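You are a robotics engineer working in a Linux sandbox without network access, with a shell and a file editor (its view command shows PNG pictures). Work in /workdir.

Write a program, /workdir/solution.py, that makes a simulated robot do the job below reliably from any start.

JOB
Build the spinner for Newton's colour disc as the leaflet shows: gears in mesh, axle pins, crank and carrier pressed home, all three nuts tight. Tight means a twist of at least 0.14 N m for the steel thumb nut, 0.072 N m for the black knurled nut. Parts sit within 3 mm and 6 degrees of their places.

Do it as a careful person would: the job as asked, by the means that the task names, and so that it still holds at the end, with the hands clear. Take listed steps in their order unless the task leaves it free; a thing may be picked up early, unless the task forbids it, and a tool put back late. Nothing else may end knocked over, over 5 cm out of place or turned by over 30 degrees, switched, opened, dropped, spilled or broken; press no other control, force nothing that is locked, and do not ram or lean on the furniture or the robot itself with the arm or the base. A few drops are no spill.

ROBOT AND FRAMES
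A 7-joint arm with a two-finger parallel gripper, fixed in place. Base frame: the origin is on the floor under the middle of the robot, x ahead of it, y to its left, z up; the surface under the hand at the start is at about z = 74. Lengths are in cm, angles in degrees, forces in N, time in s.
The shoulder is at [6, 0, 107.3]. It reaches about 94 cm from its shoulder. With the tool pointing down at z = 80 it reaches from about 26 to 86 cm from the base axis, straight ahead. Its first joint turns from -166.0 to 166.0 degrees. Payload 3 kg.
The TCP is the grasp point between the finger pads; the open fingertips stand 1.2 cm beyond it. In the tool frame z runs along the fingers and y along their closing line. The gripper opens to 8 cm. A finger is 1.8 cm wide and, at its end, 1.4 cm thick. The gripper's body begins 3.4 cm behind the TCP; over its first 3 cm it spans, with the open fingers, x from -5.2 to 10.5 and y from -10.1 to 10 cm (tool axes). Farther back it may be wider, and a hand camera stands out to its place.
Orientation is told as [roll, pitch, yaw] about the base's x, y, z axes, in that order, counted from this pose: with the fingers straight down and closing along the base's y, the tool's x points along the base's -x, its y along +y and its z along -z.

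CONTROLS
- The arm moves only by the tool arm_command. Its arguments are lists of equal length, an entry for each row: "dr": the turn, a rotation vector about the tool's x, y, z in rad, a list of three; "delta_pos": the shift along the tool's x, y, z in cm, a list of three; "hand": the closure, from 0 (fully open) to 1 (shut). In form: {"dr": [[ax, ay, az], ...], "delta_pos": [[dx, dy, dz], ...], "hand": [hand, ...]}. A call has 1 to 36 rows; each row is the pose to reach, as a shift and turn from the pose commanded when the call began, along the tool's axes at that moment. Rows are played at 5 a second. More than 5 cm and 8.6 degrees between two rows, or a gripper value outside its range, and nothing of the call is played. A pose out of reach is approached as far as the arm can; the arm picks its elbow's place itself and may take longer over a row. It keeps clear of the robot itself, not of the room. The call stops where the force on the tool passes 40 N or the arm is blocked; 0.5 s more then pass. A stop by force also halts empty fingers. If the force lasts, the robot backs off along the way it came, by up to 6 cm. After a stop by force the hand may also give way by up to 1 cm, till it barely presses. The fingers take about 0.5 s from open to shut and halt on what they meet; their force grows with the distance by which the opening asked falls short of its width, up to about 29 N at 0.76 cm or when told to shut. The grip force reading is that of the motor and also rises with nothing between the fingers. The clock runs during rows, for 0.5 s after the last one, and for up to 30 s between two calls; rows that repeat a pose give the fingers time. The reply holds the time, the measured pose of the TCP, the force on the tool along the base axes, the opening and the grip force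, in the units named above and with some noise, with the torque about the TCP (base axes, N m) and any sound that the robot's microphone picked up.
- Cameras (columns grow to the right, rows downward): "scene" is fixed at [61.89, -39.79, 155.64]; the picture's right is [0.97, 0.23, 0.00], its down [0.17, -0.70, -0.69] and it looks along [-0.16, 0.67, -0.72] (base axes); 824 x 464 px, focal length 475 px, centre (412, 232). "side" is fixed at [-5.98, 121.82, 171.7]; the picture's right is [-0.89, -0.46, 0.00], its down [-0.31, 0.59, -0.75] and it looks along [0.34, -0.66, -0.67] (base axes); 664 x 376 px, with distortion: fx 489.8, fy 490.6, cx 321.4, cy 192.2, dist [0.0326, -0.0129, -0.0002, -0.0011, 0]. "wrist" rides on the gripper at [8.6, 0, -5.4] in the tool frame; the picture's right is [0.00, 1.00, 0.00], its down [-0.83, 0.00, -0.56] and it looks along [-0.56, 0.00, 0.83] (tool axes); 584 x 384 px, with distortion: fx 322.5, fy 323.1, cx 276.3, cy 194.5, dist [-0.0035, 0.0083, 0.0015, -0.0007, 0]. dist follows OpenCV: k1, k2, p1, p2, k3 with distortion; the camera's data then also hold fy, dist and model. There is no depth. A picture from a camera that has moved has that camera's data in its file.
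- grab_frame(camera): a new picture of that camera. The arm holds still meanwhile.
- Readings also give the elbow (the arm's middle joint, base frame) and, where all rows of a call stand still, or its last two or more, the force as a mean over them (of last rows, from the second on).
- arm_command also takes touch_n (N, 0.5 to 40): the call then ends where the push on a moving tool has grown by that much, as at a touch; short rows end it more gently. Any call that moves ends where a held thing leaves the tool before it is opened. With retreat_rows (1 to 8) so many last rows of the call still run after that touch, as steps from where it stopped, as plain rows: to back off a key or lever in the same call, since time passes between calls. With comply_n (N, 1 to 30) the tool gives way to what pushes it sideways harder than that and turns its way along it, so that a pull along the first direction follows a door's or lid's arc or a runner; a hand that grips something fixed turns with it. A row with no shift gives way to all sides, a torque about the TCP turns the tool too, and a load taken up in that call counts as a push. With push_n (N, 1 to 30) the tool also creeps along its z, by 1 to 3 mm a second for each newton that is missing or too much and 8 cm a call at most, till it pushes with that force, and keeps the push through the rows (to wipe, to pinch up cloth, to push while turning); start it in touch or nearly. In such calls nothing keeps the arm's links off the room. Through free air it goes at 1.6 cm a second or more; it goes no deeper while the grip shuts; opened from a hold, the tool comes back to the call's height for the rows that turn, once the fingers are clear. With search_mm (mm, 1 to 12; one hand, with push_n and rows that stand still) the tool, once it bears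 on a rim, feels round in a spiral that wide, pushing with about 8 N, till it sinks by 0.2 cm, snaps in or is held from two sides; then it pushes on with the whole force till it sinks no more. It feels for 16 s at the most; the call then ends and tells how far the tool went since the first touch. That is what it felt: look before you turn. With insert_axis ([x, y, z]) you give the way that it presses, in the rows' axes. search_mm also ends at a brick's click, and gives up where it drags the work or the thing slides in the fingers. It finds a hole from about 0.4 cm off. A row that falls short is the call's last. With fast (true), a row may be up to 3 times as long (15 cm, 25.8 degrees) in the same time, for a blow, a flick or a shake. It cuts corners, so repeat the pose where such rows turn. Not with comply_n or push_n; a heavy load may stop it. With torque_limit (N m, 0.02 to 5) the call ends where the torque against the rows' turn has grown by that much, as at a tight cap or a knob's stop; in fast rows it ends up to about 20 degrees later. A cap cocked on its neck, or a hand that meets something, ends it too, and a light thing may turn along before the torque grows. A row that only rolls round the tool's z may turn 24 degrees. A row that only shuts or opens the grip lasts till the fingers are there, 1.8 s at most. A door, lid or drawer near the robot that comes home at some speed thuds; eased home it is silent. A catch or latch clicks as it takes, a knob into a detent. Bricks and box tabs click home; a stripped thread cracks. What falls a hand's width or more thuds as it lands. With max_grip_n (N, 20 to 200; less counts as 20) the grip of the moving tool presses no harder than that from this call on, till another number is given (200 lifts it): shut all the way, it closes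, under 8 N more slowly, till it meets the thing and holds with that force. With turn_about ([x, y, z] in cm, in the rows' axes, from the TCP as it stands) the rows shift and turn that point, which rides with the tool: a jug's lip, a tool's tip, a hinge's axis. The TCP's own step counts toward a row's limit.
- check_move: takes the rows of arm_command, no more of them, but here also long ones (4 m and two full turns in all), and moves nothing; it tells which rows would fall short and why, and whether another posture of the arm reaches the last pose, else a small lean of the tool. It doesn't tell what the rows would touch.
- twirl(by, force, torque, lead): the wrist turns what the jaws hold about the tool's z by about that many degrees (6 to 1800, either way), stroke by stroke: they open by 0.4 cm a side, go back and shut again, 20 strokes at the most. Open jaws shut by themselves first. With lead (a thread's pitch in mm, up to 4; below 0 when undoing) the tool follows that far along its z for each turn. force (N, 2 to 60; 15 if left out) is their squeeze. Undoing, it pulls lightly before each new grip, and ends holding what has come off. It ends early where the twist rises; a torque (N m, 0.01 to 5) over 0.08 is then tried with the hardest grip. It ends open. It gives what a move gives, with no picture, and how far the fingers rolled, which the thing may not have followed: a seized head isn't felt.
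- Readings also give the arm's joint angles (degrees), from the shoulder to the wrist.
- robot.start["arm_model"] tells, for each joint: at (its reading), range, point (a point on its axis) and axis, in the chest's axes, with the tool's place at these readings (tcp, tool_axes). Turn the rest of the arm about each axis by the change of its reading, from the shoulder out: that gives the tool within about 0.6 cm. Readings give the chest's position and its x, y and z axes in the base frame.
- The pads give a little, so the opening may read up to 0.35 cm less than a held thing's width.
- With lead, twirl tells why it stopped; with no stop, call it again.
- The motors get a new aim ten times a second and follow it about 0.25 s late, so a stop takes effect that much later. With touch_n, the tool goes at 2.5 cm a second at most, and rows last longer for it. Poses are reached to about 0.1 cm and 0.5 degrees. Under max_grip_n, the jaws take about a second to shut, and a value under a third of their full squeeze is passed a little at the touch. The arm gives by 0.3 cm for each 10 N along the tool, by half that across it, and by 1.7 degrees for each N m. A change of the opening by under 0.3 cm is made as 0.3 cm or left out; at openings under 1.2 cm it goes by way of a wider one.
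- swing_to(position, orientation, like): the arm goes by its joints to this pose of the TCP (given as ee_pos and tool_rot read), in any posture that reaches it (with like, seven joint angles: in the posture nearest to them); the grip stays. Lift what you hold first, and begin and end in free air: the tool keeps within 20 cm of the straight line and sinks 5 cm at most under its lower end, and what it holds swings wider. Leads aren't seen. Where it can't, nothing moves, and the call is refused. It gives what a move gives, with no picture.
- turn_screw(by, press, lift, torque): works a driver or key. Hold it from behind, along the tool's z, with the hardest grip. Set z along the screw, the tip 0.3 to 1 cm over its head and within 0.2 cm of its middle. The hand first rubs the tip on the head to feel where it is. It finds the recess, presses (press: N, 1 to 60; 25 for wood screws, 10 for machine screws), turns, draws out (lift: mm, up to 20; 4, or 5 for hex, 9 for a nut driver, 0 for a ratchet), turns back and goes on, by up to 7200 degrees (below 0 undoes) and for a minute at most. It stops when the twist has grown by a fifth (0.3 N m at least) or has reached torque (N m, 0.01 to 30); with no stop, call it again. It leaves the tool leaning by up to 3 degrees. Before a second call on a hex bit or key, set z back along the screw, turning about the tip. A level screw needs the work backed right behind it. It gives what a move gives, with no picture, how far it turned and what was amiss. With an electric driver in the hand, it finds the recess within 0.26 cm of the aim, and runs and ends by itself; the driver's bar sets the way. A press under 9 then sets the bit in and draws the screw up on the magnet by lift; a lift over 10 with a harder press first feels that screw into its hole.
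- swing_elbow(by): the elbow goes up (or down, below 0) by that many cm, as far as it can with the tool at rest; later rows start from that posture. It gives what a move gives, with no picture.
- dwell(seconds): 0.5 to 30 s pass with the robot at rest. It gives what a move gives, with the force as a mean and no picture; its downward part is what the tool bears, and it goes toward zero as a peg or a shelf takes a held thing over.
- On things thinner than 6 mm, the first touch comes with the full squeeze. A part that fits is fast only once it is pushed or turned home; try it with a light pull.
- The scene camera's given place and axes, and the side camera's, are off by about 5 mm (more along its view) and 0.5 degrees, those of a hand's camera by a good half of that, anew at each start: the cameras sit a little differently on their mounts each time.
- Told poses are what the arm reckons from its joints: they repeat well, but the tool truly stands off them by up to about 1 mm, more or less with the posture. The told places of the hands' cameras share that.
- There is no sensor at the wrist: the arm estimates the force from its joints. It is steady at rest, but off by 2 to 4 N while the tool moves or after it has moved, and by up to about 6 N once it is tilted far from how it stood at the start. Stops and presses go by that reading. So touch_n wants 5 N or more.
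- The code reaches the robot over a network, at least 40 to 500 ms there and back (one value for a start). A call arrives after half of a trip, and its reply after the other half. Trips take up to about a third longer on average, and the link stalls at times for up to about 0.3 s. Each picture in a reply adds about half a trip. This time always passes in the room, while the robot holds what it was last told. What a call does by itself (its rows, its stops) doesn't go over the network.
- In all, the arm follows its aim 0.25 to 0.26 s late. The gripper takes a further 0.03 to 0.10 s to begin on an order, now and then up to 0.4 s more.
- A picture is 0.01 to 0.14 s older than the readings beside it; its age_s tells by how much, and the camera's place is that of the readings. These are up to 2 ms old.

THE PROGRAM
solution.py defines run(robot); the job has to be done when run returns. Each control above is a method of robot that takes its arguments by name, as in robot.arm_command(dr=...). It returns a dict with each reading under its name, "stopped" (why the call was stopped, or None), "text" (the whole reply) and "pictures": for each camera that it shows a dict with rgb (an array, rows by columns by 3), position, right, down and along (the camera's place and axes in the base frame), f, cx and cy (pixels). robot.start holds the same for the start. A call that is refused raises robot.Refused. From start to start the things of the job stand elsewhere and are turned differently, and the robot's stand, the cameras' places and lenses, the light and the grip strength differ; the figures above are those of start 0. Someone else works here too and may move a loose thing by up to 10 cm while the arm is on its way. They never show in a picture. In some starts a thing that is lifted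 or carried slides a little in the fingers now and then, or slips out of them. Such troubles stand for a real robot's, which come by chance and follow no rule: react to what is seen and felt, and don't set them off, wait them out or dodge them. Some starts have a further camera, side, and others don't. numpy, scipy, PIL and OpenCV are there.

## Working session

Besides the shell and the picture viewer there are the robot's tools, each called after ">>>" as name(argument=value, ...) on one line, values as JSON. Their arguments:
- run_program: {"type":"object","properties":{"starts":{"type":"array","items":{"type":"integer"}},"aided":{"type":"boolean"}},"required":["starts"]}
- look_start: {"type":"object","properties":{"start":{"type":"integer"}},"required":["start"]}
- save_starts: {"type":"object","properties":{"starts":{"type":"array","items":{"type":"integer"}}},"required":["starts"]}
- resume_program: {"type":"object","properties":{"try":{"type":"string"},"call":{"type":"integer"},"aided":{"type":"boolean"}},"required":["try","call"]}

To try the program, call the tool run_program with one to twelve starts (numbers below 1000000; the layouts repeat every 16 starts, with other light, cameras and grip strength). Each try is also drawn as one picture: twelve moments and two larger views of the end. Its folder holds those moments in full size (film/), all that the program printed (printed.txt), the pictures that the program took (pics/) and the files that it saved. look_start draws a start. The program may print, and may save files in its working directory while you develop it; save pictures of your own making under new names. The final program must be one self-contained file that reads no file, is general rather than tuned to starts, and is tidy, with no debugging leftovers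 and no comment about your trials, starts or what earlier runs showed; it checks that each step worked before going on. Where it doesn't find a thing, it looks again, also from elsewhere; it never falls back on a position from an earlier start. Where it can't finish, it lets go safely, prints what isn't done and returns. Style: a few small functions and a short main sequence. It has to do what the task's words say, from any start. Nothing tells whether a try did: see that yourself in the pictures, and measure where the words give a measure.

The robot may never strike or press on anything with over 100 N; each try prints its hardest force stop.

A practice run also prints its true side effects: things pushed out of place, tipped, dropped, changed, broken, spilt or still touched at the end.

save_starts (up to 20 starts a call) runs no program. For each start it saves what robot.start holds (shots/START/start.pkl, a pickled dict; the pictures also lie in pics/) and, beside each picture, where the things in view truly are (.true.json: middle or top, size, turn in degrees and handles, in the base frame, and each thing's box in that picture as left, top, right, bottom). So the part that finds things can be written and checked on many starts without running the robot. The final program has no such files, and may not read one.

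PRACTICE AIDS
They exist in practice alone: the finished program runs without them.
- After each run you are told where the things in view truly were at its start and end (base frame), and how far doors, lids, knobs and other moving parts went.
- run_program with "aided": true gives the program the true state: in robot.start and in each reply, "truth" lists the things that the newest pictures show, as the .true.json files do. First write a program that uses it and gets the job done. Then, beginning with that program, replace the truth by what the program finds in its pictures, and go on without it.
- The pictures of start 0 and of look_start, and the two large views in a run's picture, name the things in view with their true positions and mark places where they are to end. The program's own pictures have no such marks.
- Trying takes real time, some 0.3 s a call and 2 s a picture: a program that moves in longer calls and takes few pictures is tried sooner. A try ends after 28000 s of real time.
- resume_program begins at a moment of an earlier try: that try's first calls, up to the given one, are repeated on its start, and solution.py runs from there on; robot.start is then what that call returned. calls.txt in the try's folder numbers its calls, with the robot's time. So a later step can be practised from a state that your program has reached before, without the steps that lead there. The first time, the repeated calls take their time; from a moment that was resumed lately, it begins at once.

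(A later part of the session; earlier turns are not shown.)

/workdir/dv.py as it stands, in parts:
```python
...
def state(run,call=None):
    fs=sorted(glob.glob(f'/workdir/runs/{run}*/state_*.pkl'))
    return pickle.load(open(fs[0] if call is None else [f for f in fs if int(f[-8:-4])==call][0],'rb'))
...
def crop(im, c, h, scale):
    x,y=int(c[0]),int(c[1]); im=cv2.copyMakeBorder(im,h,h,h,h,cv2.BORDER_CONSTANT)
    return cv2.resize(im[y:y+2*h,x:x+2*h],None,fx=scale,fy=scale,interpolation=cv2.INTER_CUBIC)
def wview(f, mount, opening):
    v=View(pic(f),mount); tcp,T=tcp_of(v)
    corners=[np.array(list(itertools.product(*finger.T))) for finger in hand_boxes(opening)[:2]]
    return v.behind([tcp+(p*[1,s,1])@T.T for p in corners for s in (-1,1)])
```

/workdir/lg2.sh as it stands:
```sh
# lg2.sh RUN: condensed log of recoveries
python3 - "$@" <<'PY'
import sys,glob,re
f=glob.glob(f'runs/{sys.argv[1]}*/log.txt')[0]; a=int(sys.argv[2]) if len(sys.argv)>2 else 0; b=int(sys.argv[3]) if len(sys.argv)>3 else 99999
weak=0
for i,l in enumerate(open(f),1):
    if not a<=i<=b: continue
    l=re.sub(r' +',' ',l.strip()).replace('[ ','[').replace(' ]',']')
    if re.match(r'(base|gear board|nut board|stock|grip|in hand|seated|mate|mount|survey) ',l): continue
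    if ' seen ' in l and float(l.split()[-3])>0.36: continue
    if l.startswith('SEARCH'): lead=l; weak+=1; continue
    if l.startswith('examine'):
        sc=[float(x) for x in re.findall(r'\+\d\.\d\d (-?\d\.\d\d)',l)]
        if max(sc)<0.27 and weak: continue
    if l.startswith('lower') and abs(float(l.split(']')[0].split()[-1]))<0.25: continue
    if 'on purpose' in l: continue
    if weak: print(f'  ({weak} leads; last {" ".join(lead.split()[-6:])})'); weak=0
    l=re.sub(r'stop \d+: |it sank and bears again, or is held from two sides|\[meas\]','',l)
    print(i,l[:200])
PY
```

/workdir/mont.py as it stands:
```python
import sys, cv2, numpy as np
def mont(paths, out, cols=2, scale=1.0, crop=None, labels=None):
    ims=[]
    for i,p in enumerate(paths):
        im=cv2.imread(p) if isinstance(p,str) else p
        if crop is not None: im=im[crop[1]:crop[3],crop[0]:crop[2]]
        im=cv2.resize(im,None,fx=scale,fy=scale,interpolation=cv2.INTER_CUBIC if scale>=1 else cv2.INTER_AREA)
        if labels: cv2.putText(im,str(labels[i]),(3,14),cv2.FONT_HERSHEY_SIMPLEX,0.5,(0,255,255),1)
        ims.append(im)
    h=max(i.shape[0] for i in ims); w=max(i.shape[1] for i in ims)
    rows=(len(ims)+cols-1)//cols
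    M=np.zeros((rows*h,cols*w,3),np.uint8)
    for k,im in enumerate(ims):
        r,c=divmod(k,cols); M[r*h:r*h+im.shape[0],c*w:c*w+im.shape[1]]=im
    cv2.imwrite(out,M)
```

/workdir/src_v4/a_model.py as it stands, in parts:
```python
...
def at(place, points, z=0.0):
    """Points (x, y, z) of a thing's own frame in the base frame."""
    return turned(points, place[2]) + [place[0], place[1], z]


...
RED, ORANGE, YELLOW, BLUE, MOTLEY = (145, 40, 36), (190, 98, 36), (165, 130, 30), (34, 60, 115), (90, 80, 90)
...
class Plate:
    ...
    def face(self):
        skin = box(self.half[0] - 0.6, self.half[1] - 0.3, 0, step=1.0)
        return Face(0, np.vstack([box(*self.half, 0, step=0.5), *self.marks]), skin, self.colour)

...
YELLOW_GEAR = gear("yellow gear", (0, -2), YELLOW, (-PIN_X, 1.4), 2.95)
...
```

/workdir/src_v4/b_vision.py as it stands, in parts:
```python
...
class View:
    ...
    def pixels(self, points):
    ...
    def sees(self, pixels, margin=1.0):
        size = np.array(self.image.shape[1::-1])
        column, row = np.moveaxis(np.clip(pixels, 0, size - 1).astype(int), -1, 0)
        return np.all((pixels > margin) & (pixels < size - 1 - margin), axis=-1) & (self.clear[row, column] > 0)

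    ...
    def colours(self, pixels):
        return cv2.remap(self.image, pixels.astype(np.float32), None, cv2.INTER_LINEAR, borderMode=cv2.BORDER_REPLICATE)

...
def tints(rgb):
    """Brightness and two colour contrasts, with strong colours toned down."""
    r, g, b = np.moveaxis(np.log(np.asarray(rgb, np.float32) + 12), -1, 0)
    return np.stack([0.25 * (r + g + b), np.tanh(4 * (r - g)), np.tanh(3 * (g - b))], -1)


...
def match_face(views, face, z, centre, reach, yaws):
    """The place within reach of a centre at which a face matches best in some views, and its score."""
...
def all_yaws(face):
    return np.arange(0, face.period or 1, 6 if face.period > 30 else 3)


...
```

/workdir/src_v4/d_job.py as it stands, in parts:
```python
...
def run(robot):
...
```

```bash
cd /workdir && sh lg2.sh 019_start33
```

```text
19 LAYOUT 1 {1: 30, 2: 3, 5: 7, 8: 7, 9: 2, 12: 8, 15: 2}
20 == axle pin #24 t=49.1
26 lower [0.05 -0.04 0.53] [1.4 -0.8 0.4] #36 t=72.1 touch
27 press 15 [0.1 -0.02 0.39] [-1.7 -4.4 15.4] #37 t=74.1
28 press 25 [0.12 -0.02 -0.05] [-4.3 -4.5 23.3] #38 t=76.1 heard: snap
31 == axle pin #43 t=81.1
35 DROPPED at [55.14 43.99 94.] #52 t=98.2 heard: thud
37 == axle pin #56 t=103.2
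  (1 leads; last 92 76.45 [57.66 39.99 306.] 0.45)
39 examine | 0: [56.49 41.33 0.] +2.20 0.08 | 92: [57.52 39.92 307.5] +2.70 0.59 TRUE [57.1, 40.6, 77.3] tilt 96 [55.6, 39.3, 78.5] tilt 0
40 scoop [-0.09 0.03 5.62] 0.0 [-0.3 -1.6 2.5] yaw 450 lean 0 #73 t=149.5 stops so far: 2, the hardest at 57 N
41 MISHAP the fingers missed their hold [57.43 39.95 83.17] 0.0 #73 t=149.5 stops so far: 2, the hardest at 57 N
42 == axle pin #76 t=153.1
  (1 leads; last 92 76.45 [57.55 40.19 306.] 0.43)
44 examine | 0: [56.44 41.41 0.] +2.70 0.09 | 92: [57.48 39.98 307.5] +2.70 0.58 TRUE [57.1, 40.6, 77.3] tilt 96 [55.6, 39.3, 78.5] tilt 1
45 scoop [-0.16 -0.04 5.53] 0.0 [-1.2 -0.6 0.1] yaw 450 lean 0 #93 t=201.6 stops so far: 5, the hardest at 60 N
46 MISHAP the fingers missed their hold [57.32 39.94 83.08] 0.0 #93 t=201.6 stops so far: 5, the hardest at 60 N
47 == axle pin #96 t=205.6
  (1 leads; last 92 76.45 [57.56 40.18 306.] 0.42)
49 examine | 0: [56.45 41.35 0.] +2.70 0.09 | 92: [57.49 39.97 307.5] +2.70 0.57 TRUE [57.1, 40.6, 77.3] tilt 96 [55.6, 39.3, 78.5] tilt 1
50 scoop [0. 0.03 5.56] 0.0 [-1.1 -0.8 1.4] yaw 450 lean 0 #115 t=253.8 stops so far: 7, the hardest at 60 N
51 MISHAP the fingers missed their hold [57.49 40. 83.11] 0.0 #115 t=253.8 stops so far: 7, the hardest at 60 N
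52 == axle pin #118 t=257.4
  (1 leads; last 92 76.45 [57.61 40.12 306.] 0.43)
54 examine | 0: [56.61 41.35 0.] +2.70 0.09 | 92: [57.54 39.91 307.5] +2.70 0.58 TRUE [57.1, 40.6, 77.3] tilt 96 [55.6, 39.3, 78.5] tilt 1
  (18 leads; last 0 74.0 [55.82 42.06 0.] 0.38)
88 examine | 0: [57.22 40.55 0.] +2.20 0.08 | 92: [57.46 39.94 307.5] +2.70 0.57 TRUE [57.1, 40.6, 77.3] tilt 96 [55.6, 39.3, 78.5] tilt 1
  (1 leads; last 0 74.0 [55.82 42.06 0.] 0.36)
90 examine | 0: [56.39 41.31 0.] +2.20 0.14 | 92: [57.53 39.95 306.] +2.70 0.56 TRUE [57.1, 40.6, 77.3] tilt 96 [55.6, 39.3, 78.5] tilt 1
  (1 leads; last 0 74.0 [55.82 42.06 0.] 0.36)
92 examine | 0: [57.17 40.55 0.] +2.70 0.06 | 92: [57.53 39.94 307.5] +2.70 0.56 TRUE [57.1, 40.6, 77.3] tilt 96 [55.6, 39.3, 78.5] tilt 1
  (10 leads; last 92 74.0 [64.32 53.99 324.] 0.35)
112 examine | 0: [63.72 53.75 0.] +0.00 0.04 | 92: [60.97 55.55 162.] +1.35 0.27 TRUE [57.1, 40.6, 77.3] tilt 96 [55.6, 39.3, 78.5] tilt 1
  (5 leads; last 92 76.45 [76.62 62.43 306.] 0.33)
121 MISHAP the arm was stopped on its way: stopped in row 8: the force on the tool passed its limit at 40 N (the readings are from after the stop); the commanded pose is now the measured one [57.59 39.9 8
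122 == axle pin #365 t=1428.2
  (1 leads; last 92 74.0 [58.68 41.31 306.] 0.4)
124 examine | 0: [56.36 41.37 0.] +2.70 0.13 | 92: [57.52 39.95 306.] +2.70 0.55 TRUE [57.1, 40.6, 77.3] tilt 96 [55.5, 39.3, 78.5] tilt 1
  (17 leads; last 0 74.0 [55.92 42.16 0.] 0.36)
156 examine | 0: [56.5 41.4 0.] +2.70 0.11 | 92: [57.48 39.99 307.5] +2.70 0.56 TRUE [57.1, 40.6, 77.3] tilt 96 [55.5, 39.3, 78.5] tilt 1
  (1 leads; last 0 74.0 [55.92 42.26 0.] 0.35)
158 examine | 0: [55.62 42.93 0.] +2.70 0.10 | 92: [57.55 40.02 307.5] +2.70 0.56 TRUE [57.1, 40.6, 77.3] tilt 96 [55.5, 39.3, 78.5] tilt 1
  (1 leads; last 0 74.0 [55.92 42.26 0.] 0.35)
160 examine | 0: [56.5 41.36 0.] +2.70 0.08 | 92: [57.48 39.94 306.] +2.70 0.57 TRUE [57.1, 40.6, 77.3] tilt 96 [55.5, 39.3, 78.5] tilt 1
  (10 leads; last 92 74.0 [64.44 53.99 324.] 0.35)
180 examine | 0: [63.38 53.27 0.] +2.70 0.03 | 92: [60.94 55.55 162.] +1.35 0.27 TRUE [57.1, 40.6, 77.3] tilt 96 [55.5, 39.3, 78.5] tilt 1
  (5 leads; last 92 76.45 [76.74 62.32 306.] 0.34)
189 scoop [-0. -0.02 1.82] 0.0 [-0.5 -1.5 1.8] yaw 117 lean 0 #608 t=2559.2 stops so far: 8, the hardest at 60 N
190 MISHAP the fingers missed their hold [60.94 55.53 78.02] 0.0 #608 t=2559.2 stops so far: 8, the hardest at 60 N
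191 == axle pin #611 t=2563.0
  (3 leads; last 92 76.45 [57.78 40. 306.] 0.43)
196 examine | 0: [56.78 38.83 0.] +2.70 0.11 | 92: [57.51 39.93 306.] +2.70 0.56 TRUE [57.1, 40.6, 77.3] tilt 96 [55.6, 39.3, 78.5] tilt 1
  (16 leads; last 0 74.0 [55.76 42.07 0.] 0.31)
223 examine | 0: [56.79 40.37 0.] +2.20 0.04 | 92: [57.54 39.95 307.5] +2.70 0.57 TRUE [57.1, 40.6, 77.3] tilt 96 [55.6, 39.3, 78.5] tilt 1
  (1 leads; last 0 74.0 [55.76 42.07 0.] 0.31)
225 examine | 0: [56.54 41.31 0.] +2.70 0.10 | 92: [57.53 39.96 307.5] +2.70 0.56 TRUE [57.1, 40.6, 77.3] tilt 96 [55.6, 39.3, 78.5] tilt 1
  (6 leads; last 92 74.0 [66.12 78.08 72.] 0.39)
233 TROUBLE the axle pin was not found
234 == only drop disc spindle #738 t=3149.2
238 DROPPED at [36.52 46.59 86.65] #746 t=3165.1 stops so far: 8, the hardest at 60 N
  (1 leads; last 100 74.0 [42.93 42.12 330.] 0.48)
241 examine | 0: [42.19 42.73 3.] +0.00 0.13 | 100: [43. 42.27 333.] +0.00 0.40 TRUE [42.4, 42.4, 75.2] tilt 100
242 scoop [-0. 0.05 0.48] 0.67 [-0.7 -0.4 1.2] yaw 464 lean 0 #762 t=3216.1 stops so far: 8, the hardest at 60 N
243 lay [18.64 60.23 77.55] 98.58 0.67
245 examine | 0: [19.72 59.62 15.] +0.00 0.14 | 100: [18.43 60.03 175.5] +2.20 0.49 TRUE [19.1, 60.0, 77.4] tilt 100
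246 scoop [-0.01 0. -0.01] 0.67 [-1. 1.9 1.4] yaw 95 lean 45 #776 t=3268.4 stops so far: 8, the hardest at 60 N
247 MISHAP the arm was stopped on its way: stopped in row 5: the held thing left the tool; the commanded pose is now the measured one [16.01 60.16 91.73] 0.0 #777 t=3270.0 stops so far: 8, the hardest at 
  (19 leads; last 100 74.0 [19.05 90.33 18.] 0.24)
273 TROUBLE the disc spindle was not found
274 == only drop yellow gear #848 t=3588.2
279 DROPPED at [48.96 48.91 85.94] #859 t=3610.8 stops so far: 8, the hardest at 60 N
  (14 leads; last 0 74.0 [52.88 49.76 3.] 0.12)
296 TROUBLE the yellow gear was not found
297 == only drop pillar #893 t=3657.4
301 DROPPED at [66.56 38.22 89.11] #902 t=3672.6 heard: thud | stops so far: 8, the hardest at 60 N
  (1 leads; last 0 74.0 [66.43 38.27 0.] 0.83)
304 examine | 0: [66.43 38.33 0.] +0.00 0.82 | 90: [66.05 38.35 16.5] +0.00 0.19 TRUE [67.8, 24.1, 78.5] tilt 0 [66.5, 38.3, 76.3] tilt 0
307 MISHAP the arm was stopped on its way: stopped in row 15: the held thing left the tool; the commanded pose is now the measured one [72.84 20.57 85.12] 0.0 #925 t=3727.3 heard: thud | stops so far: 8, 
  (1 leads; last 0 76.45 [72.54 20.77 0.] 0.82)
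309 examine | 0: [72.72 20.83 0.] +2.20 0.82 | 90: [73.75 22.81 64.5] +0.00 0.16 TRUE [67.8, 24.1, 78.5] tilt 0 [72.8, 20.8, 78.5] tilt 0
313 set down [22.33 58.39 76.2] yaw 45 lean 0 of 0 [-0.05 0.04 4.01] 1.48 [-60.4, -42.0, 132.5, 112.1, 43.4, 45.8, -72.3]
315 == only drop bridge #954 t=3795.1
319 DROPPED at [36.71 70.37 86.59] #962 t=3807.3 stops so far: 8, the hardest at 60 N
  (1 leads; last 0 76.45 [36.77 71.27 138.] 0.64)
322 examine | 0: [36.88 70.67 139.5] +3.15 0.87 TRUE [36.9, 70.6, 77.5] tilt 0
326 set down [31.29 50.49 77.14] yaw 30 lean 0 of 0 [-0.01 0.06 3.93] 2.74 [-58.6, -49.4, 121.3, 119.0, 60.1, 48.6, -67.6]
328 == only drop thumb nut #996 t=3872.7
332 DROPPED at [58.63 24.08 94.] #1005 t=3887.9 heard: thud | stops so far: 8, the hardest at 60 N
  (1 leads; last 0 76.45 [66.34 26.69 0.] 0.71)
335 examine | 0: [66.6 26.62 0.] +2.20 0.69 | 90: [66.69 27.12 94.5] +2.20 0.31 TRUE [66.8, 26.6, 76.9] tilt 0 [69.2, 15.5, 76.9] tilt 0
338 set down [56.38 44.68 76.7] yaw 60 lean 0 of 0 [0.06 -0.01 3.9] 2.0 [-94.3, -59.2, 125.3, 93.9, 55.8, 58.1, -89.6]
340 == only drop carrier #1033 t=3947.1
344 DROPPED at [72.9 35.24 86.46] #1041 t=3959.5 stops so far: 8, the hardest at 60 N
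  (1 leads; last 0 74.0 [53.55 36.03 0.] 0.53)
347 examine | 0: [53.42 35.9 0.] +1.35 0.43 | 63: [53.06 34.9 250.5] +0.00 0.10 TRUE
348 scoop [-0.02 -0.01 0.04] 0.0 [-2.2 -0.8 1.4] yaw 38 lean 0 #1057 t=4007.8 stops so far: 8, the hardest at 60 N
349 MISHAP the fingers missed their hold [53.4 35.89 78.94] 0.0 #1057 t=4007.8 stops so far: 8, the hardest at 60 N
  (1 leads; last 0 74.0 [53.71 36.1 0.] 0.64)
351 examine | 0: [53.44 35.83 0.] +1.35 0.44 | 63: [53.29 34.75 261.] +0.00 0.10 TRUE
  (2 leads; last 0 76.45 [32.14 36.87 0.] 0.4)
354 examine | 0: [31.78 39.68 0.] +0.00 0.27 | 63: [31.5 39.58 259.5] +0.00 0.12 TRUE
  (13 leads; last 63 76.45 [73.98 34.06 48.] 0.29)
378 examine | 0: [73.77 32.99 0.] +2.20 0.41 | 63: [74.86 34.36 51.] +0.90 0.18 TRUE
379 carrier seen [0.94 -0.04 0.02] 0.24 yaw 34
381 BUMP [0.01 0.02 0.77] [-1.1 -0.7 1.1] #1166 t=4496.8 stops so far: 8, the hardest at 60 N | touch
382 MISHAP the hand met something on its way down [73.83 32.98 80.52] 1.7 #1166 t=4496.8 stops so far: 8, the hardest at 60 N | touch
383 carrier seen [1.12 -0.3 -0.] 0.25 yaw 34
385 BUMP [-0.02 0.08 0.8] [-2.4 1.4 1.7] #1175 t=4512.5 stops so far: 8, the hardest at 60 N | touch
386 MISHAP the hand met something on its way down [74.43 32.67 80.55] 1.78 #1175 t=4512.5 stops so far: 8, the hardest at 60 N | touch
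387 carrier seen [0.68 -0.93 -0.08] 0.31 yaw 34
389 BUMP [0.12 0.04 0.82] [-3. 1.4 1.4] #1184 t=4528.2 stops so far: 8, the hardest at 60 N | touch
390 MISHAP the hand met something on its way down [74.71 32.18 80.57] 1.7 #1184 t=4528.2 stops so far: 8, the hardest at 60 N | touch
391 carrier seen [1.01 -0.08 0.] 0.30 yaw 34
393 BUMP [0.06 0.13 0.82] [-2.1 -1.1 2.7] #1193 t=4543.7 stops so far: 8, the hardest at 60 N | touch
394 MISHAP the hand met something on its way down [74.65 32.26 80.57] 1.81 #1193 t=4543.7 stops so far: 8, the hardest at 60 N | touch
395 carrier seen [0.72 -0.98 0.02] 0.31 yaw 34
397 BUMP [0.05 0.04 0.8] [-2.5 -0.4 1.5] #1202 t=4559.3 stops so far: 8, the hardest at 60 N | touch
398 MISHAP the hand met something on its way down [74.7 32.2 80.55] 1.78 #1202 t=4559.3 stops so far: 8, the hardest at 60 N | touch
399 carrier seen [0.74 -0.97 0.02] 0.32 yaw 34
401 BUMP [0.09 0.09 0.8] [-2.4 -0.1 3.1] #1211 t=4574.6 stops so far: 8, the hardest at 60 N | touch
402 MISHAP the hand met something on its way down [74.72 32.24 80.55] 1.78 #1211 t=4574.6 stops so far: 8, the hardest at 60 N | touch
403 TROUBLE the hand met something on its way down
404 NOT DONE the axle pin was not found
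405 END [] #1213 t=4580.1 stops so far: 8, the hardest at 60 N
```

```bash
cd /workdir && sed -i "s/    l=re.sub(r'stop \\\\d+: |/    l=re.sub(r'stops so far: \\\\d+, the hardest at \\\\d+ N|\\\\(the readings are from after the stop\\\\)|; the commanded pose is now the measured one|the arm was stopped on its way: |stop \\\\d+: |/" lg2.sh && sh lg2.sh 019_start35 | cut -c1-170
```

```text
19 LAYOUT 3 {0: 8, 6: 3, 7: 4, 11: 9, 13: 30, 16: 3}
20 == axle pin #24 t=47.2
24 DROPPED at [34.19 50.43 85.21] #31 t=60.0
26 == axle pin #35 t=64.7
  (1 leads; last 92 74.0 [37.81 50.86 354.] 0.49)
28 examine | 0: [34.08 51.63 0.] +2.70 0.11 | 92: [37.81 50.71 352.5] +0.00 0.45 TRUE [9.8, 64.3, 78.0] tilt 0 [37.0, 51.0, 74.6] tilt 96
29 scoop [0. -0.01 0.44] 0.48 [-1.1 -0.4 1.] yaw 475 lean 0 #49 t=109.2
30 lay [43.97 41.15 78.05] 98.87 0.48
32 examine | 0: [42.51 42.96 0.] +2.20 0.10 | 92: [44.18 41.76 154.5] +2.70 0.59 TRUE [9.8, 64.3, 78.0] tilt 0 [45.0, 41.5, 77.3] tilt 96
33 scoop [-0.02 0. -0.] 0.48 [-0.2 -0.1 0.5] yaw 106 lean 45 #64 t=157.6
34 set down [13.1 59.18 74.6] yaw -30 lean -47 of -47 [0.01 0.09 3.98] 0.48 [21.8, 52.5, 65.3, 130.4, -128.2, 59.9, 118.7]
41 lower [0.03 0.03 0.84] [0.8 0.2 -2.8] #90 t=199.8 touch
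42 press 15 [0.04 0.02 0.37] [-0.6 -4. 13.5] #91 t=201.7
43 press 25 [0.09 0.04 -0.02] [-0.5 -5.5 24.5] #92 t=203.7 heard: snap
46 == axle pin #97 t=208.3
52 lower [0.03 0.01 0.91] [0. 0. -1.7] #111 t=230.8 touch
53 press 15 [0.05 0.02 0.2] [-3. -1.1 9.8] #112 t=232.7
54 press 25 [0.06 0.01 0.] [-4.9 -6.5 24.4] #113 t=234.7 heard: snap
57 == disc spindle #118 t=239.3
66 == spacer #135 t=263.0
75 == blue gear #155 t=292.1
85 == yellow gear #178 t=324.8
92 lower [-0.05 0.06 2.82] [0.7 1.3 0.8] #196 t=350.2 touch
93 search [5.2 1.3 8.1] #197 t=369.1 went: [-0.1, -0.12, -0.11]
97 == crank spindle #204 t=380.3
102 DROPPED at [21.45 62.21 87.21] #217 t=396.8
104 == crank spindle #221 t=400.9
  (1 leads; last 62 74.0 [26.78 68.05 24.] 0.33)
107 examine | 0: [26.05 65.65 7.5] +2.20 0.09 | 62: [26.53 65.71 10.5] +2.20 0.40 TRUE [24.2, 65.4, 78.7] tilt 61
108 scoop [-0.03 -0.01 -0.04] 0.8 [0.7 -1.6 0.8] yaw 118 lean 0 #234 t=453.1
109 lay [12.23 62.57 80.02] 98.61 0.8
110 lower [-0.02 0.05 -0.46] [-0.9 -1.1 -0.1] #237 t=464.1
111 examine | 0: [12.11 62.88 0.] +0.00 0.06 | 62: [12.1 62.64 183.] +2.20 0.48 TRUE [14.6, 62.8, 78.7] tilt 61
112 scoop [-0.04 0.03 0.04] 0.8 [-0.4 -0.8 -1.1] yaw 98 lean 45 #249 t=511.0
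113 set down [16.56 67.51 74.5] yaw 45 lean -17 of -17 [-0.08 0.03 3.92] 0.8 [19.7, 74.6, 74.2, 100.4, -73.5, 55.2, -11.7]
123 == pillar #283 t=556.3
127 MISHAP the part could not be lifted: stopped in row 4: the held thing left the tool [55.78 20.02 82.07] 0.0 #291 t=567.5 the held thing left the tool 
128 == pillar #294 t=570.8
  (1 leads; last 0 76.45 [55.58 19.92 0.] 0.84)
130 examine | 0: [55.76 19.98 0.] +2.20 0.85 | 90: [56.72 22.34 66.] +0.00 0.16 TRUE [55.9, 20.0, 78.5] tilt 0 [60.3, 16.1, 78.5] tilt 0
134 DROPPED at [54.19 31.13 83.88] #309 t=613.6
136 == pillar #313 t=618.3
  (1 leads; last 0 74.0 [54.58 27.54 0.] 0.55)
138 examine | 0: [54.58 27.54 0.] +0.00 0.79 | 90: [55.41 27.91 201.] +0.00 0.24 TRUE [54.7, 27.6, 76.3] tilt 0 [60.3, 16.1, 78.5] tilt 0
146 == pillar #345 t=684.6
150 MISHAP stopped in row 5: the held thing left the tool [50.34 25.11 83.89] 0.0 #353 t=697.1 the held thing left the tool 
151 == pillar #356 t=700.8
  (1 leads; last 90 74.0 [54.05 27.13 318.] 0.79)
153 examine | 0: [54.89 28.95 0.] +0.00 0.09 | 90: [54.12 27.13 319.5] +0.00 0.64 TRUE [51.0, 53.2, 79.0] tilt 0 [53.6, 27.7, 74.7] tilt 90
154 scoop [-0.03 0.05 0.47] 1.41 [0.1 0.1 1.4] yaw 470 lean 0 #370 t=739.5
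155 lay [12.97 62.56 77.55] 99.31 1.41
157 examine | 0: [12.11 62.56 0.] +2.70 0.10 | 90: [14.61 62.77 3.] +2.20 0.73 TRUE [51.0, 53.2, 79.0] tilt 0 [13.8, 62.8, 76.9] tilt 90
158 scoop [0.03 0.04 0.09] 1.41 [-1.7 -1.2 -0.3] yaw -79 lean 45 #389 t=790.0
159 set down [13.74 62.6 76.2] yaw -15 lean -45 of -45 [-0.03 0.07 4.07] 1.41 [28.3, 47.3, 54.1, 121.5, -131.0, 36.7, 111.7]
168 == bridge #419 t=837.7
174 lower [-0. 0.04 0.56] [-0.1 -1.1 1.8] #438 t=865.5 touch
175 search [-0.7 0.7 1.] #439 t=868.4 went: [-0.01, -0.01, -0.61] |  
179 == bush #444 t=873.0
185 lower [-0.05 0.07 0.53] [-0.4 -2.1 0.8] #460 t=899.0 touch
186 search [0.3 -1.7 0.9] #461 t=908.6 went: [0.02, 0.02, -0.46] |  
188 bush press [-0.02 0.12 -0.04] [-5.4 -8.4 23.4] #464 t=913.5
191 == bush #469 t=918.3
195 DROPPED at [51.52 28.53 85.6] #478 t=933.2 heard: thud
197 == bush #482 t=937.4
  (1 leads; last 54 74.0 [52.53 32.96 204.] 0.83)
199 examine | 0: [52.9 33.18 0.] +0.00 0.61 | 90: [52.76 33.56 102.] +0.00 0.27 | 54: [52.61 33.26 192.] +0.00 0.42 TRUE [48.9, 48.9, 82.0] tilt 1 [53.0, 33.3, 74.7] tilt
202 MISHAP the part has left the fingers [43.48 37.65 93.99] 1.22 #499 t=988.9
203 == bush #502 t=992.5
  (1 leads; last 54 74.0 [52.6 44.85 186.] 0.34)
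205 examine | 0: [52.04 44.78 0.] +1.35 0.37 | 90: [52.4 44.53 327.] +1.80 0.30 | 54: [52.11 44.78 319.5] +1.35 0.33 TRUE [48.9, 48.9, 82.0] tilt 1 [43.6, 37.8, 82.6] til
  (1 leads; last 54 74.0 [51.19 41.71 168.] 0.29)
207 examine | 0: [50.06 40.72 0.] +1.35 0.29 | 90: [52.35 44.49 328.5] +1.80 0.31 | 54: [52.05 44.83 307.5] +1.35 0.36 TRUE [48.9, 48.9, 82.0] tilt 1 [43.6, 37.8, 82.6] t
  (1 leads; last 54 74.0 [51.19 41.71 168.] 0.29)
209 examine | 0: [51.11 42.9 0.] +1.35 0.33 | 90: [52.41 44.56 333.] +1.80 0.34 | 54: [52.05 44.82 307.5] +1.35 0.35 TRUE [48.9, 48.9, 82.0] tilt 1 [43.6, 37.8, 82.6] til
  (2 leads; last 54 76.45 [25.73 52.86 282.] 0.48)
212 examine | 0: [26.08 53.63 0.] +0.90 0.38 | 90: [26.54 52.99 313.5] +2.70 0.19 | 54: [26.29 53.78 226.5] +1.35 0.39 TRUE [48.9, 48.9, 82.0] tilt 1 [43.6, 37.8, 82.6] t
  (3 leads; last 54 74.0 [58.77 26.82 234.] 0.3)
218 examine | 0: [59.95 26.3 0.] +0.45 0.34 | 90: [60.72 27.22 100.5] +2.70 0.20 | 54: [60.85 29.03 27.] +2.20 0.15 TRUE [48.9, 48.9, 82.0] tilt 1 [43.6, 37.8, 82.6] tilt
  (2 leads; last 54 76.45 [59.38 28.74 228.] 0.32)
222 examine | 0: [60.53 26.8 0.] +2.20 0.34 | 90: [58.7 28.29 130.5] +0.00 0.11 | 54: [57.59 25.91 250.5] +0.90 0.16 TRUE [48.9, 48.9, 82.0] tilt 1 [43.6, 37.8, 82.6] til
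  (4 leads; last 54 74.0 [48.35 38.36 168.] 0.52)
230 examine | 0: [50.03 40.67 0.] +1.35 0.37 | 90: [49.67 37.06 316.5] +0.00 0.18 | 54: [48.81 37.47 330.] +2.20 0.27 TRUE [48.9, 48.9, 82.0] tilt 1 [43.6, 37.8, 82.6] ti
  (1 leads; last 54 74.0 [48.35 38.36 168.] 0.52)
232 examine | 0: [50.04 40.67 0.] +1.35 0.37 | 90: [49.08 37.91 160.5] +0.00 0.26 | 54: [50.44 40.65 316.5] +2.70 0.27 TRUE [48.9, 48.9, 82.0] tilt 1 [43.6, 37.8, 82.6] t
  (1 leads; last 54 74.0 [48.35 38.36 168.] 0.52)
234 examine | 0: [50.04 40.68 0.] +1.35 0.38 | 90: [49.59 37.05 313.5] +0.00 0.18 | 54: [49.09 37.89 331.5] +2.70 0.26 TRUE [48.9, 48.9, 82.0] tilt 1 [43.6, 37.8, 82.6] t
  (1 leads; last 54 74.0 [51.01 42.2 234.] 0.36)
236 examine | 0: [52. 44.8 0.] +1.35 0.38 | 90: [51.62 43.54 340.5] +0.90 0.25 | 54: [52.28 44.61 322.5] +1.80 0.33 TRUE [48.9, 48.9, 82.0] tilt 1 [43.6, 37.8, 82.6] tilt
  (1 leads; last 54 74.0 [51.01 42.2 234.] 0.36)
238 examine | 0: [51.99 44.79 0.] +1.35 0.38 | 90: [52.33 44.26 322.5] +2.20 0.23 | 54: [52.07 44.81 310.5] +1.35 0.36 TRUE [48.9, 48.9, 82.0] tilt 1 [43.6, 37.8, 82.6] t
  (1 leads; last 54 74.0 [51.01 42.2 234.] 0.36)
240 examine | 0: [52.06 44.8 0.] +1.35 0.38 | 90: [52.3 44.6 328.5] +1.35 0.28 | 54: [52.07 44.82 319.5] +1.35 0.33 TRUE [48.9, 48.9, 82.0] tilt 1 [43.6, 37.8, 82.6] tilt
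  (1 leads; last 54 74.0 [48.35 38.16 324.] 0.54)
242 examine | 0: [48.56 37.74 0.] +1.35 0.33 | 90: [49.41 38.36 322.5] +2.20 0.20 | 54: [48.8 37.68 334.5] +1.80 0.33 TRUE [48.9, 48.9, 82.0] tilt 1 [43.6, 37.8, 82.6] ti
  (1 leads; last 54 74.0 [50.58 42.92 270.] 0.29)
244 examine | 0: [52.05 44.82 0.] +1.35 0.40 | 90: [51.7 43.45 160.5] +0.00 0.25 | 54: [52.14 44.83 315.] +1.35 0.36 TRUE [48.9, 48.9, 82.0] tilt 1 [43.6, 37.8, 82.6] til
  (1 leads; last 54 74.0 [50.58 42.92 270.] 0.29)
246 examine | 0: [52.05 44.82 0.] +1.35 0.42 | 90: [51.7 43.45 160.5] +0.00 0.25 | 54: [52.06 44.83 316.5] +1.35 0.36 TRUE [48.9, 48.9, 82.0] tilt 1 [43.6, 37.8, 82.6] ti
247 MISHAP stopped in row 21: the force on the tool passed its limit at 59 N  [51.99 44.73 83.03] 4.0 #661 t=1830.6  | the force on the tool passed its limit at 59 N  
248 == bush #665 t=1834.6
  (1 leads; last 54 74.0 [53.21 45.86 180.] 0.33)
250 examine | 0: [52.02 44.81 0.] +1.35 0.33 | 90: [52.41 44.56 328.5] +1.80 0.27 | 54: [52.15 44.59 310.5] +1.80 0.28 TRUE [48.9, 48.9, 82.0] tilt 1 [43.6, 37.8, 82.6] t
  (1 leads; last 54 74.0 [51.19 41.71 168.] 0.29)
252 examine | 0: [51.11 42.9 0.] +1.35 0.31 | 90: [52.41 44.49 328.5] +1.80 0.32 | 54: [52.32 44.61 327.] +1.80 0.38 TRUE [48.9, 48.9, 82.0] tilt 1 [43.6, 37.8, 82.6] til
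  (1 leads; last 54 74.0 [51.19 41.71 168.] 0.29)
254 examine | 0: [51.11 42.9 0.] +1.35 0.31 | 90: [52.53 44.7 331.5] +0.00 0.30 | 54: [51.98 44.82 321.] +1.35 0.38 TRUE [48.9, 48.9, 82.0] tilt 1 [43.6, 37.8, 82.6] tilt
  (2 leads; last 54 76.45 [25.83 52.76 282.] 0.43)
257 examine | 0: [25.97 53.52 0.] +1.80 0.39 | 90: [25.77 53.23 145.5] +2.70 0.19 | 54: [26.18 53.88 241.5] +1.35 0.39 TRUE [48.9, 48.9, 82.0] tilt 1 [43.6, 37.8, 82.6] t
  (3 leads; last 54 74.0 [58.56 26.71 240.] 0.32)
262 examine | 0: [60.05 26.34 0.] +0.45 0.34 | 90: [60.76 27.22 99.] +2.20 0.34 | 54: [60.76 26.57 214.5] +2.20 0.33 TRUE [48.9, 48.9, 82.0] tilt 1 [43.6, 37.8, 82.6] til
  (1 leads; last 54 74.0 [58.56 26.71 240.] 0.32)
264 examine | 0: [60.05 26.27 0.] +0.45 0.38 | 90: [60.75 27.22 100.5] +2.20 0.32 | 54: [60.62 26.57 214.5] +2.20 0.33 TRUE [48.9, 48.9, 82.0] tilt 1 [43.6, 37.8, 82.6] t
  (2 leads; last 54 74.0 [36.81 61.16 210.] 0.39)
268 examine | 0: [36.53 60.11 0.] +1.80 0.27 | 90: [35.25 59.1 306.] +1.35 0.26 | 54: [35.25 59. 112.5] +0.00 0.23 TRUE [48.9, 48.9, 82.0] tilt 1 [43.6, 37.8, 82.6] tilt 
  (3 leads; last 54 74.0 [48.35 38.36 174.] 0.52)
274 examine | 0: [50.04 40.67 0.] +1.35 0.37 | 90: [49.67 37.06 316.5] +0.00 0.19 | 54: [48.88 37.61 334.5] +1.80 0.31 TRUE [48.9, 48.9, 82.0] tilt 1 [43.6, 37.8, 82.6] t
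  (1 leads; last 54 74.0 [48.35 38.36 174.] 0.52)
276 examine | 0: [50.04 40.67 0.] +1.35 0.35 | 90: [49.07 37.97 154.5] +0.00 0.23 | 54: [48.88 37.61 336.] +1.80 0.30 TRUE [48.9, 48.9, 82.0] tilt 1 [43.6, 37.8, 82.6] ti
  (1 leads; last 54 74.0 [48.35 38.36 174.] 0.52)
278 examine | 0: [50.04 40.74 0.] +1.35 0.36 | 90: [49.36 37.92 337.5] +0.90 0.30 | 54: [49.76 39.57 339.] +2.20 0.31 TRUE [48.9, 48.9, 82.0] tilt 1 [43.6, 37.8, 82.6] ti
  (1 leads; last 54 74.0 [51.11 42.3 234.] 0.33)
280 examine | 0: [52.02 44.82 0.] +1.35 0.38 | 90: [52.35 44.28 318.] +2.20 0.23 | 54: [52.03 44.84 313.5] +1.35 0.32 TRUE [48.9, 48.9, 82.0] tilt 1 [43.6, 37.8, 82.6] ti
  (1 leads; last 54 74.0 [51.11 42.3 234.] 0.33)
282 examine | 0: [52.03 44.83 0.] +1.35 0.39 | 90: [52.36 44.29 322.5] +2.20 0.25 | 54: [52.1 44.78 315.] +1.35 0.33 TRUE [48.9, 48.9, 82.0] tilt 1 [43.6, 37.8, 82.6] til
  (1 leads; last 54 74.0 [51.11 42.3 234.] 0.33)
284 examine | 0: [52.02 44.82 0.] +1.35 0.38 | 90: [51.86 43.35 336.] +0.00 0.24 | 54: [52.03 44.84 319.5] +1.35 0.34 TRUE [48.9, 48.9, 82.0] tilt 1 [43.6, 37.8, 82.6] ti
  (1 leads; last 54 74.0 [48.35 38.16 324.] 0.52)
286 examine | 0: [49.4 39.21 0.] +1.35 0.34 | 90: [49.14 37.98 156.] +0.00 0.24 | 54: [48.8 37.68 334.5] +1.80 0.30 TRUE [48.9, 48.9, 82.0] tilt 1 [43.6, 37.8, 82.6] tilt
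  (1 leads; last 54 74.0 [48.24 38.16 30.] 0.3)
288 examine | 0: [49.44 39.21 0.] +1.35 0.34 | 90: [49.11 37.99 154.5] +0.00 0.24 | 54: [48.91 37.61 334.5] +1.80 0.30 TRUE [48.9, 48.9, 82.0] tilt 1 [43.6, 37.8, 82.6] t
  (1 leads; last 54 74.0 [48.24 38.16 30.] 0.3)
290 examine | 0: [49.37 39.21 0.] +1.35 0.33 | 90: [49.11 37.98 156.] +0.00 0.25 | 54: [48.91 37.61 339.] +1.80 0.31 TRUE [48.9, 48.9, 82.0] tilt 1 [43.6, 37.8, 82.6] til
  (5 leads; last 54 74.0 [52.28 15.97 222.] 0.3)
299 examine | 0: [52.42 15.41 0.] +1.35 0.44 | 90: [52.78 15.75 57.] +0.90 0.28 | 54: [52.42 15.26 142.5] +0.90 0.54 TRUE [48.9, 48.9, 82.0] tilt 1 [43.6, 37.8, 82.6] til
300 scoop [0.05 -0.01 1.72] 2.11 [0.2 1.2 1.7] yaw 124 lean 0 #854 t=2826.7 
301 lay [13.44 62.57 77.55] 99.8 2.11
303 examine | 0: [13.12 63.14 0.] +2.20 0.20 | 90: [13.51 63.85 64.5] +2.20 0.16 | 54: [12.95 63.13 249.] +1.80 0.33 TRUE [48.9, 48.9, 82.0] tilt 1 [43.6, 37.8, 82.6] til
304 scoop [-0.09 0.07 0.31] 1.98 [1.6 -1. 0.9] yaw 165 lean 45 #875 t=2881.4 
305 set down [15.33 63.69 76.26] yaw 45 lean -9 of -9 [-0.07 0.11 4.01] 1.98 [26.0, 59.6, 59.4, 106.5, -61.6, 46.9, -12.6]
306 lower [0.05 0. -0.34] [1.9 -2.1 3.5] #882 t=2895.5 
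307 bush seen [-0.19 0.98 -0.] 0.24 yaw 83
308 bush seen [-0.71 0.3 -0.] 0.19 yaw -7
  (1 leads; last 54 76.45 [21.72 60.65 228.] 0.54)
310 examine | 0: [22. 61. 0.] +2.20 0.38 | 90: [21.78 60.92 138.] +2.70 0.19 | 54: [22.43 61.43 226.5] +1.35 0.39 TRUE [48.9, 48.9, 82.0] tilt 1 [43.6, 37.8, 82.6] tilt 1
  (1 leads; last 54 76.45 [24.96 53.55 324.] 0.45)
312 examine | 0: [26.01 53.55 0.] +1.80 0.39 | 90: [25.63 53.35 133.5] +2.70 0.19 | 54: [26.3 53.83 226.5] +1.35 0.40 TRUE [48.9, 48.9, 82.0] tilt 1 [43.6, 37.8, 82.6] ti
313 scoop [0.05 -0.02 1.29] 2.34 [1.1 0.2 1.6] yaw 337 lean 0 #909 t=2991.6 
314 MISHAP stopped in row 4: the held thing left the tool [26.32 53.81 87.54] 0.0 #910 t=2993.1  | the held thing left the tool 
315 == bush #913 t=2996.8
  (1 leads; last 54 76.45 [26.12 52.09 222.] 0.54)
317 examine | 0: [26.47 52.58 0.] +1.80 0.41 | 90: [27.06 51.94 328.5] +2.20 0.18 | 54: [26.68 52.93 232.5] +1.35 0.40 TRUE [48.9, 48.9, 82.0] tilt 1 [43.6, 37.8, 82.6] t
  (1 leads; last 54 76.45 [22.26 59.59 234.] 0.47)
319 examine | 0: [22.34 60.01 0.] +1.80 0.36 | 90: [22. 59.86 136.5] +2.70 0.19 | 54: [22.62 60.44 231.] +1.35 0.37 TRUE [48.9, 48.9, 82.0] tilt 1 [43.6, 37.8, 82.6] tilt
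  (1 leads; last 0 76.45 [34.32 57.61 0.] 0.38)
321 examine | 0: [35.02 58.17 0.] +1.80 0.26 | 90: [35.6 58.39 306.] +1.35 0.27 | 54: [35.24 58.32 331.5] +1.35 0.24 TRUE [48.9, 48.9, 82.0] tilt 1 [43.6, 37.8, 82.6] til
  (3 leads; last 54 76.45 [13.5 63.12 102.] 0.3)
326 examine | 0: [14.34 64.94 0.] +2.20 0.20 | 90: [12.42 64.19 190.5] +2.70 0.13 | 54: [14.2 65.1 229.5] +1.80 0.33 TRUE [48.9, 48.9, 82.0] tilt 1 [43.6, 37.8, 82.6] til
  (5 leads; last 54 74.0 [26.09 73.96 246.] 0.37)
335 examine | 0: [25.24 72.83 0.] +2.20 0.23 | 90: [26.16 73.39 306.] +2.20 0.31 | 54: [25.94 73.03 121.5] +0.00 0.28 TRUE [48.9, 48.9, 82.0] tilt 1 [43.6, 37.8, 82.6] ti
  (5 leads; last 54 74.0 [37.59 59.78 234.] 0.44)
344 examine | 0: [35.44 58.52 0.] +2.20 0.21 | 90: [35.61 58.5 307.5] +1.35 0.28 | 54: [35.51 58.44 117.] +0.00 0.23 TRUE [48.9, 48.9, 82.0] tilt 1 [43.6, 37.8, 82.6] til
  (1 leads; last 54 74.0 [37.59 59.78 234.] 0.44)
346 examine | 0: [35.17 58.32 0.] +2.20 0.20 | 90: [35.6 58.5 307.5] +1.35 0.28 | 54: [35.51 58.36 109.5] +0.00 0.24 TRUE [48.9, 48.9, 82.0] tilt 1 [43.6, 37.8, 82.6] til
  (1 leads; last 54 74.0 [37.59 59.78 234.] 0.44)
348 examine | 0: [35.43 58.52 0.] +2.20 0.21 | 90: [35.61 58.5 307.5] +1.35 0.28 | 54: [35.51 58.37 109.5] +0.00 0.23 TRUE [48.9, 48.9, 82.0] tilt 1 [43.6, 37.8, 82.6] ti
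  (6 leads; last 54 74.0 [48.65 38.02 330.] 0.49)
358 examine | 0: [48.65 37.81 0.] +1.35 0.33 | 90: [49.43 38.02 337.5] +0.90 0.29 | 54: [48.82 37.77 154.5] +1.80 0.22 TRUE [48.9, 48.9, 82.0] tilt 1 [43.6, 37.8, 82.6] t
  (1 leads; last 54 76.45 [49.97 41.57 156.] 0.42)
360 examine | 0: [50.11 40.73 0.] +1.35 0.29 | 90: [51.62 44.4 151.5] +0.90 0.28 | 54: [51.29 43.93 154.5] +2.20 0.23 TRUE [48.9, 48.9, 82.0] tilt 1 [43.6, 37.8, 82.6] ti
  (1 leads; last 54 76.45 [50.68 42.89 156.] 0.34)
362 examine | 0: [52.08 44.85 0.] +1.35 0.38 | 90: [52.18 44.32 160.5] +0.00 0.24 | 54: [52.16 44.87 312.] +1.35 0.35 TRUE [48.9, 48.9, 82.0] tilt 1 [43.6, 37.8, 82.6] ti
  (1 leads; last 54 76.45 [22.14 59.86 18.] 0.33)
364 examine | 0: [22.21 60. 0.] +2.20 0.39 | 90: [22.07 59.93 136.5] +2.70 0.20 | 54: [22.15 59.95 220.5] +2.20 0.35 TRUE [48.9, 48.9, 82.0] tilt 1 [43.6, 37.8, 82.6] til
  (1 leads; last 54 74.0 [11.59 64.33 12.] 0.29)
366 examine | 0: [14.04 65.32 0.] +2.20 0.19 | 90: [10.4 66.79 303.] +0.00 0.24 | 54: [14.2 65.17 229.5] +1.80 0.33 TRUE [48.9, 48.9, 82.0] tilt 1 [43.6, 37.8, 82.6] tilt
  (1 leads; last 54 74.0 [11.59 64.33 12.] 0.29)
368 examine | 0: [14.04 65.25 0.] +2.20 0.20 | 90: [10.4 66.79 303.] +0.00 0.24 | 54: [14.2 65.17 229.5] +1.80 0.32 TRUE [48.9, 48.9, 82.0] tilt 1 [43.6, 37.8, 82.6] tilt
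  (4 leads; last 90 74.0 [28.7 77.96 234.] 0.28)
377 MISS 2.34 #1129 t=4113.5 
378 MISHAP the fingers missed their hold [22.35 59.98 78.07] 2.34 #1129 t=4113.5 
379 == bush #1132 t=4117.1
381 MISS 2.34 #1137 t=4123.7 
382 MISHAP the fingers missed their hold [22.4 60.01 78.07] 2.34 #1137 t=4123.7 
383 == bush #1140 t=4127.3
385 MISS 2.34 #1146 t=4135.1 
386 MISHAP the fingers missed their hold [22.43 60.09 78.12] 2.34 #1146 t=4135.1 
387 == bush #1149 t=4138.7
389 MISS 2.34 #1154 t=4146.1 
390 MISHAP the fingers missed their hold [22.45 60.1 78.15] 2.34 #1154 t=4146.1 
391 TROUBLE the fingers missed their hold
392 == only drop thumb nut #1157 t=4149.7
396 DROPPED at [43.41 30.23 94.] #1169 t=4167.5 heard: thud | 
  (10 leads; last 0 74.0 [45.07 17.6 0.] 0.54)
417 examine | 0: [45.29 17.82 0.] +0.00 0.61 | 90: [44.99 17.83 198.] +0.00 0.32 TRUE [13.9, 64.7, 76.9] tilt 0 [45.5, 17.8, 74.7] tilt 180
420 set down [15.33 63.69 76.2] yaw 0 lean 0 of 0 [-0.04 0.12 3.59] 2.05 [45.4, 46.7, 40.0, 102.7, -40.9, 46.4, 24.3]
421 lower [0.07 -0.05 1.34] [-0.4 1.1 0.7] #1267 t=4485.4  | touch
422 == only drop colour disc #1270 t=4489.1
426 DROPPED at [68.97 24.6 84.78] #1280 t=4505.3 
  (1 leads; last 0 76.45 [70.26 23.1 0.] 0.72)
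429 examine | 0: [70.33 22.97 0.] +2.70 0.73 TRUE [70.4, 23.1, 77.3] tilt 6
432 set down [71.21 19.56 76.2] yaw 30 lean 0 of 0 [0.03 -0.01 3.99] 2.3 [-10.0, 47.3, 31.2, 94.0, -31.0, 47.8, -12.5]
433 lower [0.04 0.02 1.22] [0.2 2. 2.] #1311 t=4554.0  | touch
434 NOT DONE the fingers missed their hold
435 END [] #1317 t=4562.6 
```

```bash
cd /workdir
cat >> dv.py <<'EOF'
def calls_pics(run):
    d=glob.glob(f'/workdir/runs/{run}*')[0]
    g=[int(l.split()[0]) for l in open(d+'/calls.txt') if l.split()[-1]=='grab_frame']
    fs=sorted(glob.glob(d+'/pics/*_wrist.png'), key=lambda f:int(f.split('/')[-1].split('_')[0]))[1:]
    return list(zip(g,fs))
def shots_of(run,a,b,p,n=2,h=4.5,size=280):
    """crops of the nearest pictures of a point between two calls"""
    m=state(run)['arm']['mount']; out=[]
    for c,f in calls_pics(run):
        if a<=c<=b:
            v=wview(f,m,8.0); u=v.pixels([p])[0]
            if v.sees(u[None],25)[0]: out.append((np.linalg.norm(v.origin-p),c,v,u))
    ims=[]
    for d,c,v,u in sorted(out,key=lambda t:t[0])[:n]:
        r=int(h*322/d); im=crop(np.clip(v.image[:,:,::-1]*1.2,0,255).astype(np.uint8),u,r,size/2/r); cv2.putText(im,f'{run[-2:]} #{c}',(3,14),0,0.5,(255,255,255)); ims.append(cv2.resize(im,(size,size)))
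    return ims
EOF
python3 - <<'EOF'
from dv import *
ims=shots_of('019_start36',157,187,[55,55.9,75])+shots_of('019_start33',859,893,[49.3,49,75])+shots_of('019_start33',1041,1213,[74,33.5,76],n=4,h=5.5)+shots_of('019_start36',329,470,[57.9,23.8,75])+shots_of('019_start35',482,495,[53,33.3,75],h=3)
mont(ims,'v/m.png',cols=4)
EOF
```

```text
(no output)
```

View /workdir/v/m.png

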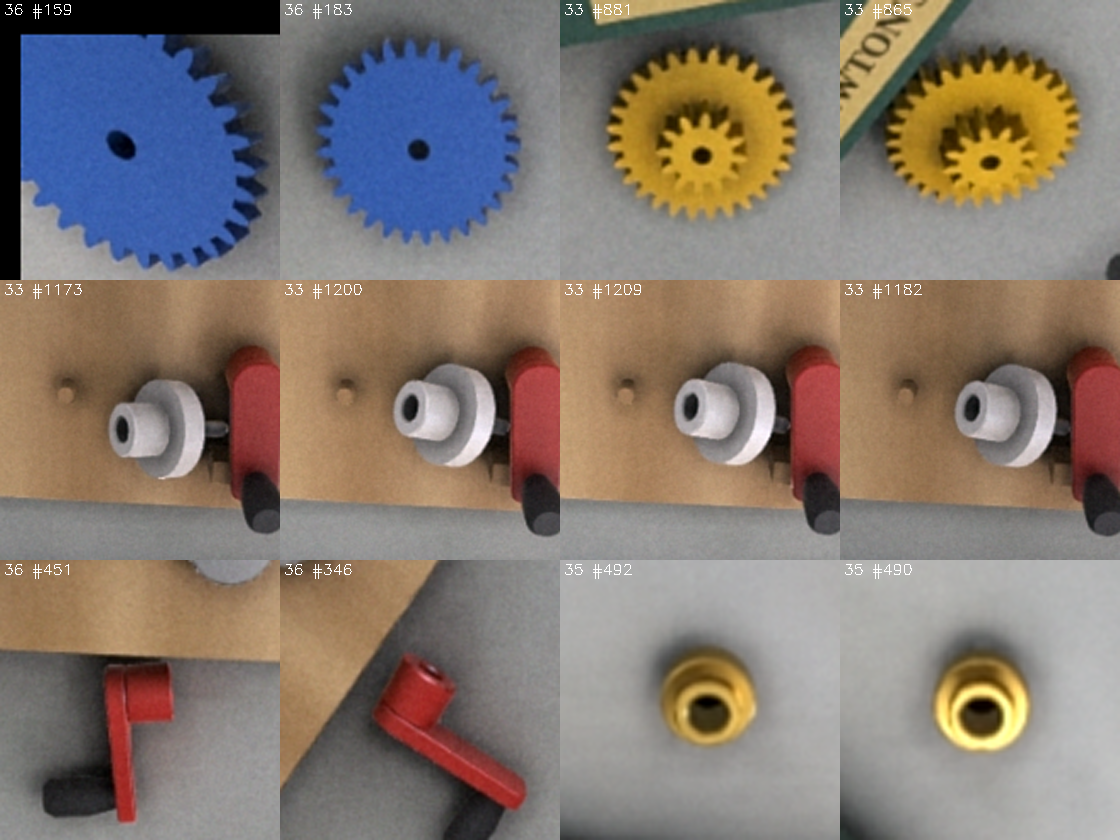

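```bash
cd /workdir && sed -n 281,295p runs/019_start33/log.txt | cut -c22-100 | head -8; python3 - <<'EOF'
from dv import *
m=state('019_start33')['arm']['mount']; part=YELLOW_GEAR
for c,f in calls_pics('019_start33'):
    if c in (865,881):
        v=wview(f,m,8.0)
        for reach in (14,3):
            for fl in (74,74.3):
                print(c,reach,fl,match_face([v],part.face,fl-0.8,np.array([49.3,49,0]),reach,all_yaws(part.face)))
        print(v.colours(v.pixels(at([49.3,49,0],part.face.skin[:,:3],73.2))[None]).mean((0,1)), tints(YELLOW))
EOF
```

```text
7.22 0.03
[48.88 48.78] 0 74.0 [53.11 47.78  3.  ] 0.16
[37.66 36.01] 0 74.0 [35.99 49.8   6.  ] 0.09
[32.21 52.12] 0 74.0 [32.88 65.57  3.  ] 0.15
[54.33 32.68] 0 74.0 [51.1  46.13  9.  ] 0.13
[43.43 64.88] 0 74.0 [31.31 65.22  0.  ] 0.18
[65.55 45.44] 0 74.0 [53.32 49.67 12.  ] 0.14
[60.1  61.55] 0 74.0 [53.54 49.65  3.  ] 0.1
865 14 74 (array([52.64, 46.55,  3.  ]), 0.13367098569869995)
865 14 74.3 (array([52.52, 46.44,  0.  ]), 0.13665416836738586)
865 3 74 (array([49.3, 49. ,  3. ]), 0.22322121262550354)
865 3 74.3 (array([49.13, 49.44,  3.  ]), 0.1614537090063095)
[163.55 124.25  30.11] [3.47 0.71 1.  ]
881 14 74 (array([52.52, 45.44,  3.  ]), 0.15925420820713043)
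881 14 74.3 (array([52.52, 45.44,  3.  ]), 0.1518670618534088)
881 3 74 (array([49.21, 49.  ,  3.  ]), 0.318804532289505)
881 3 74.3 (array([49.39, 48.91,  3.  ]), 0.2867089807987213)
[158.27 121.27  36.35] [3.47 0.71 1.  ]
```

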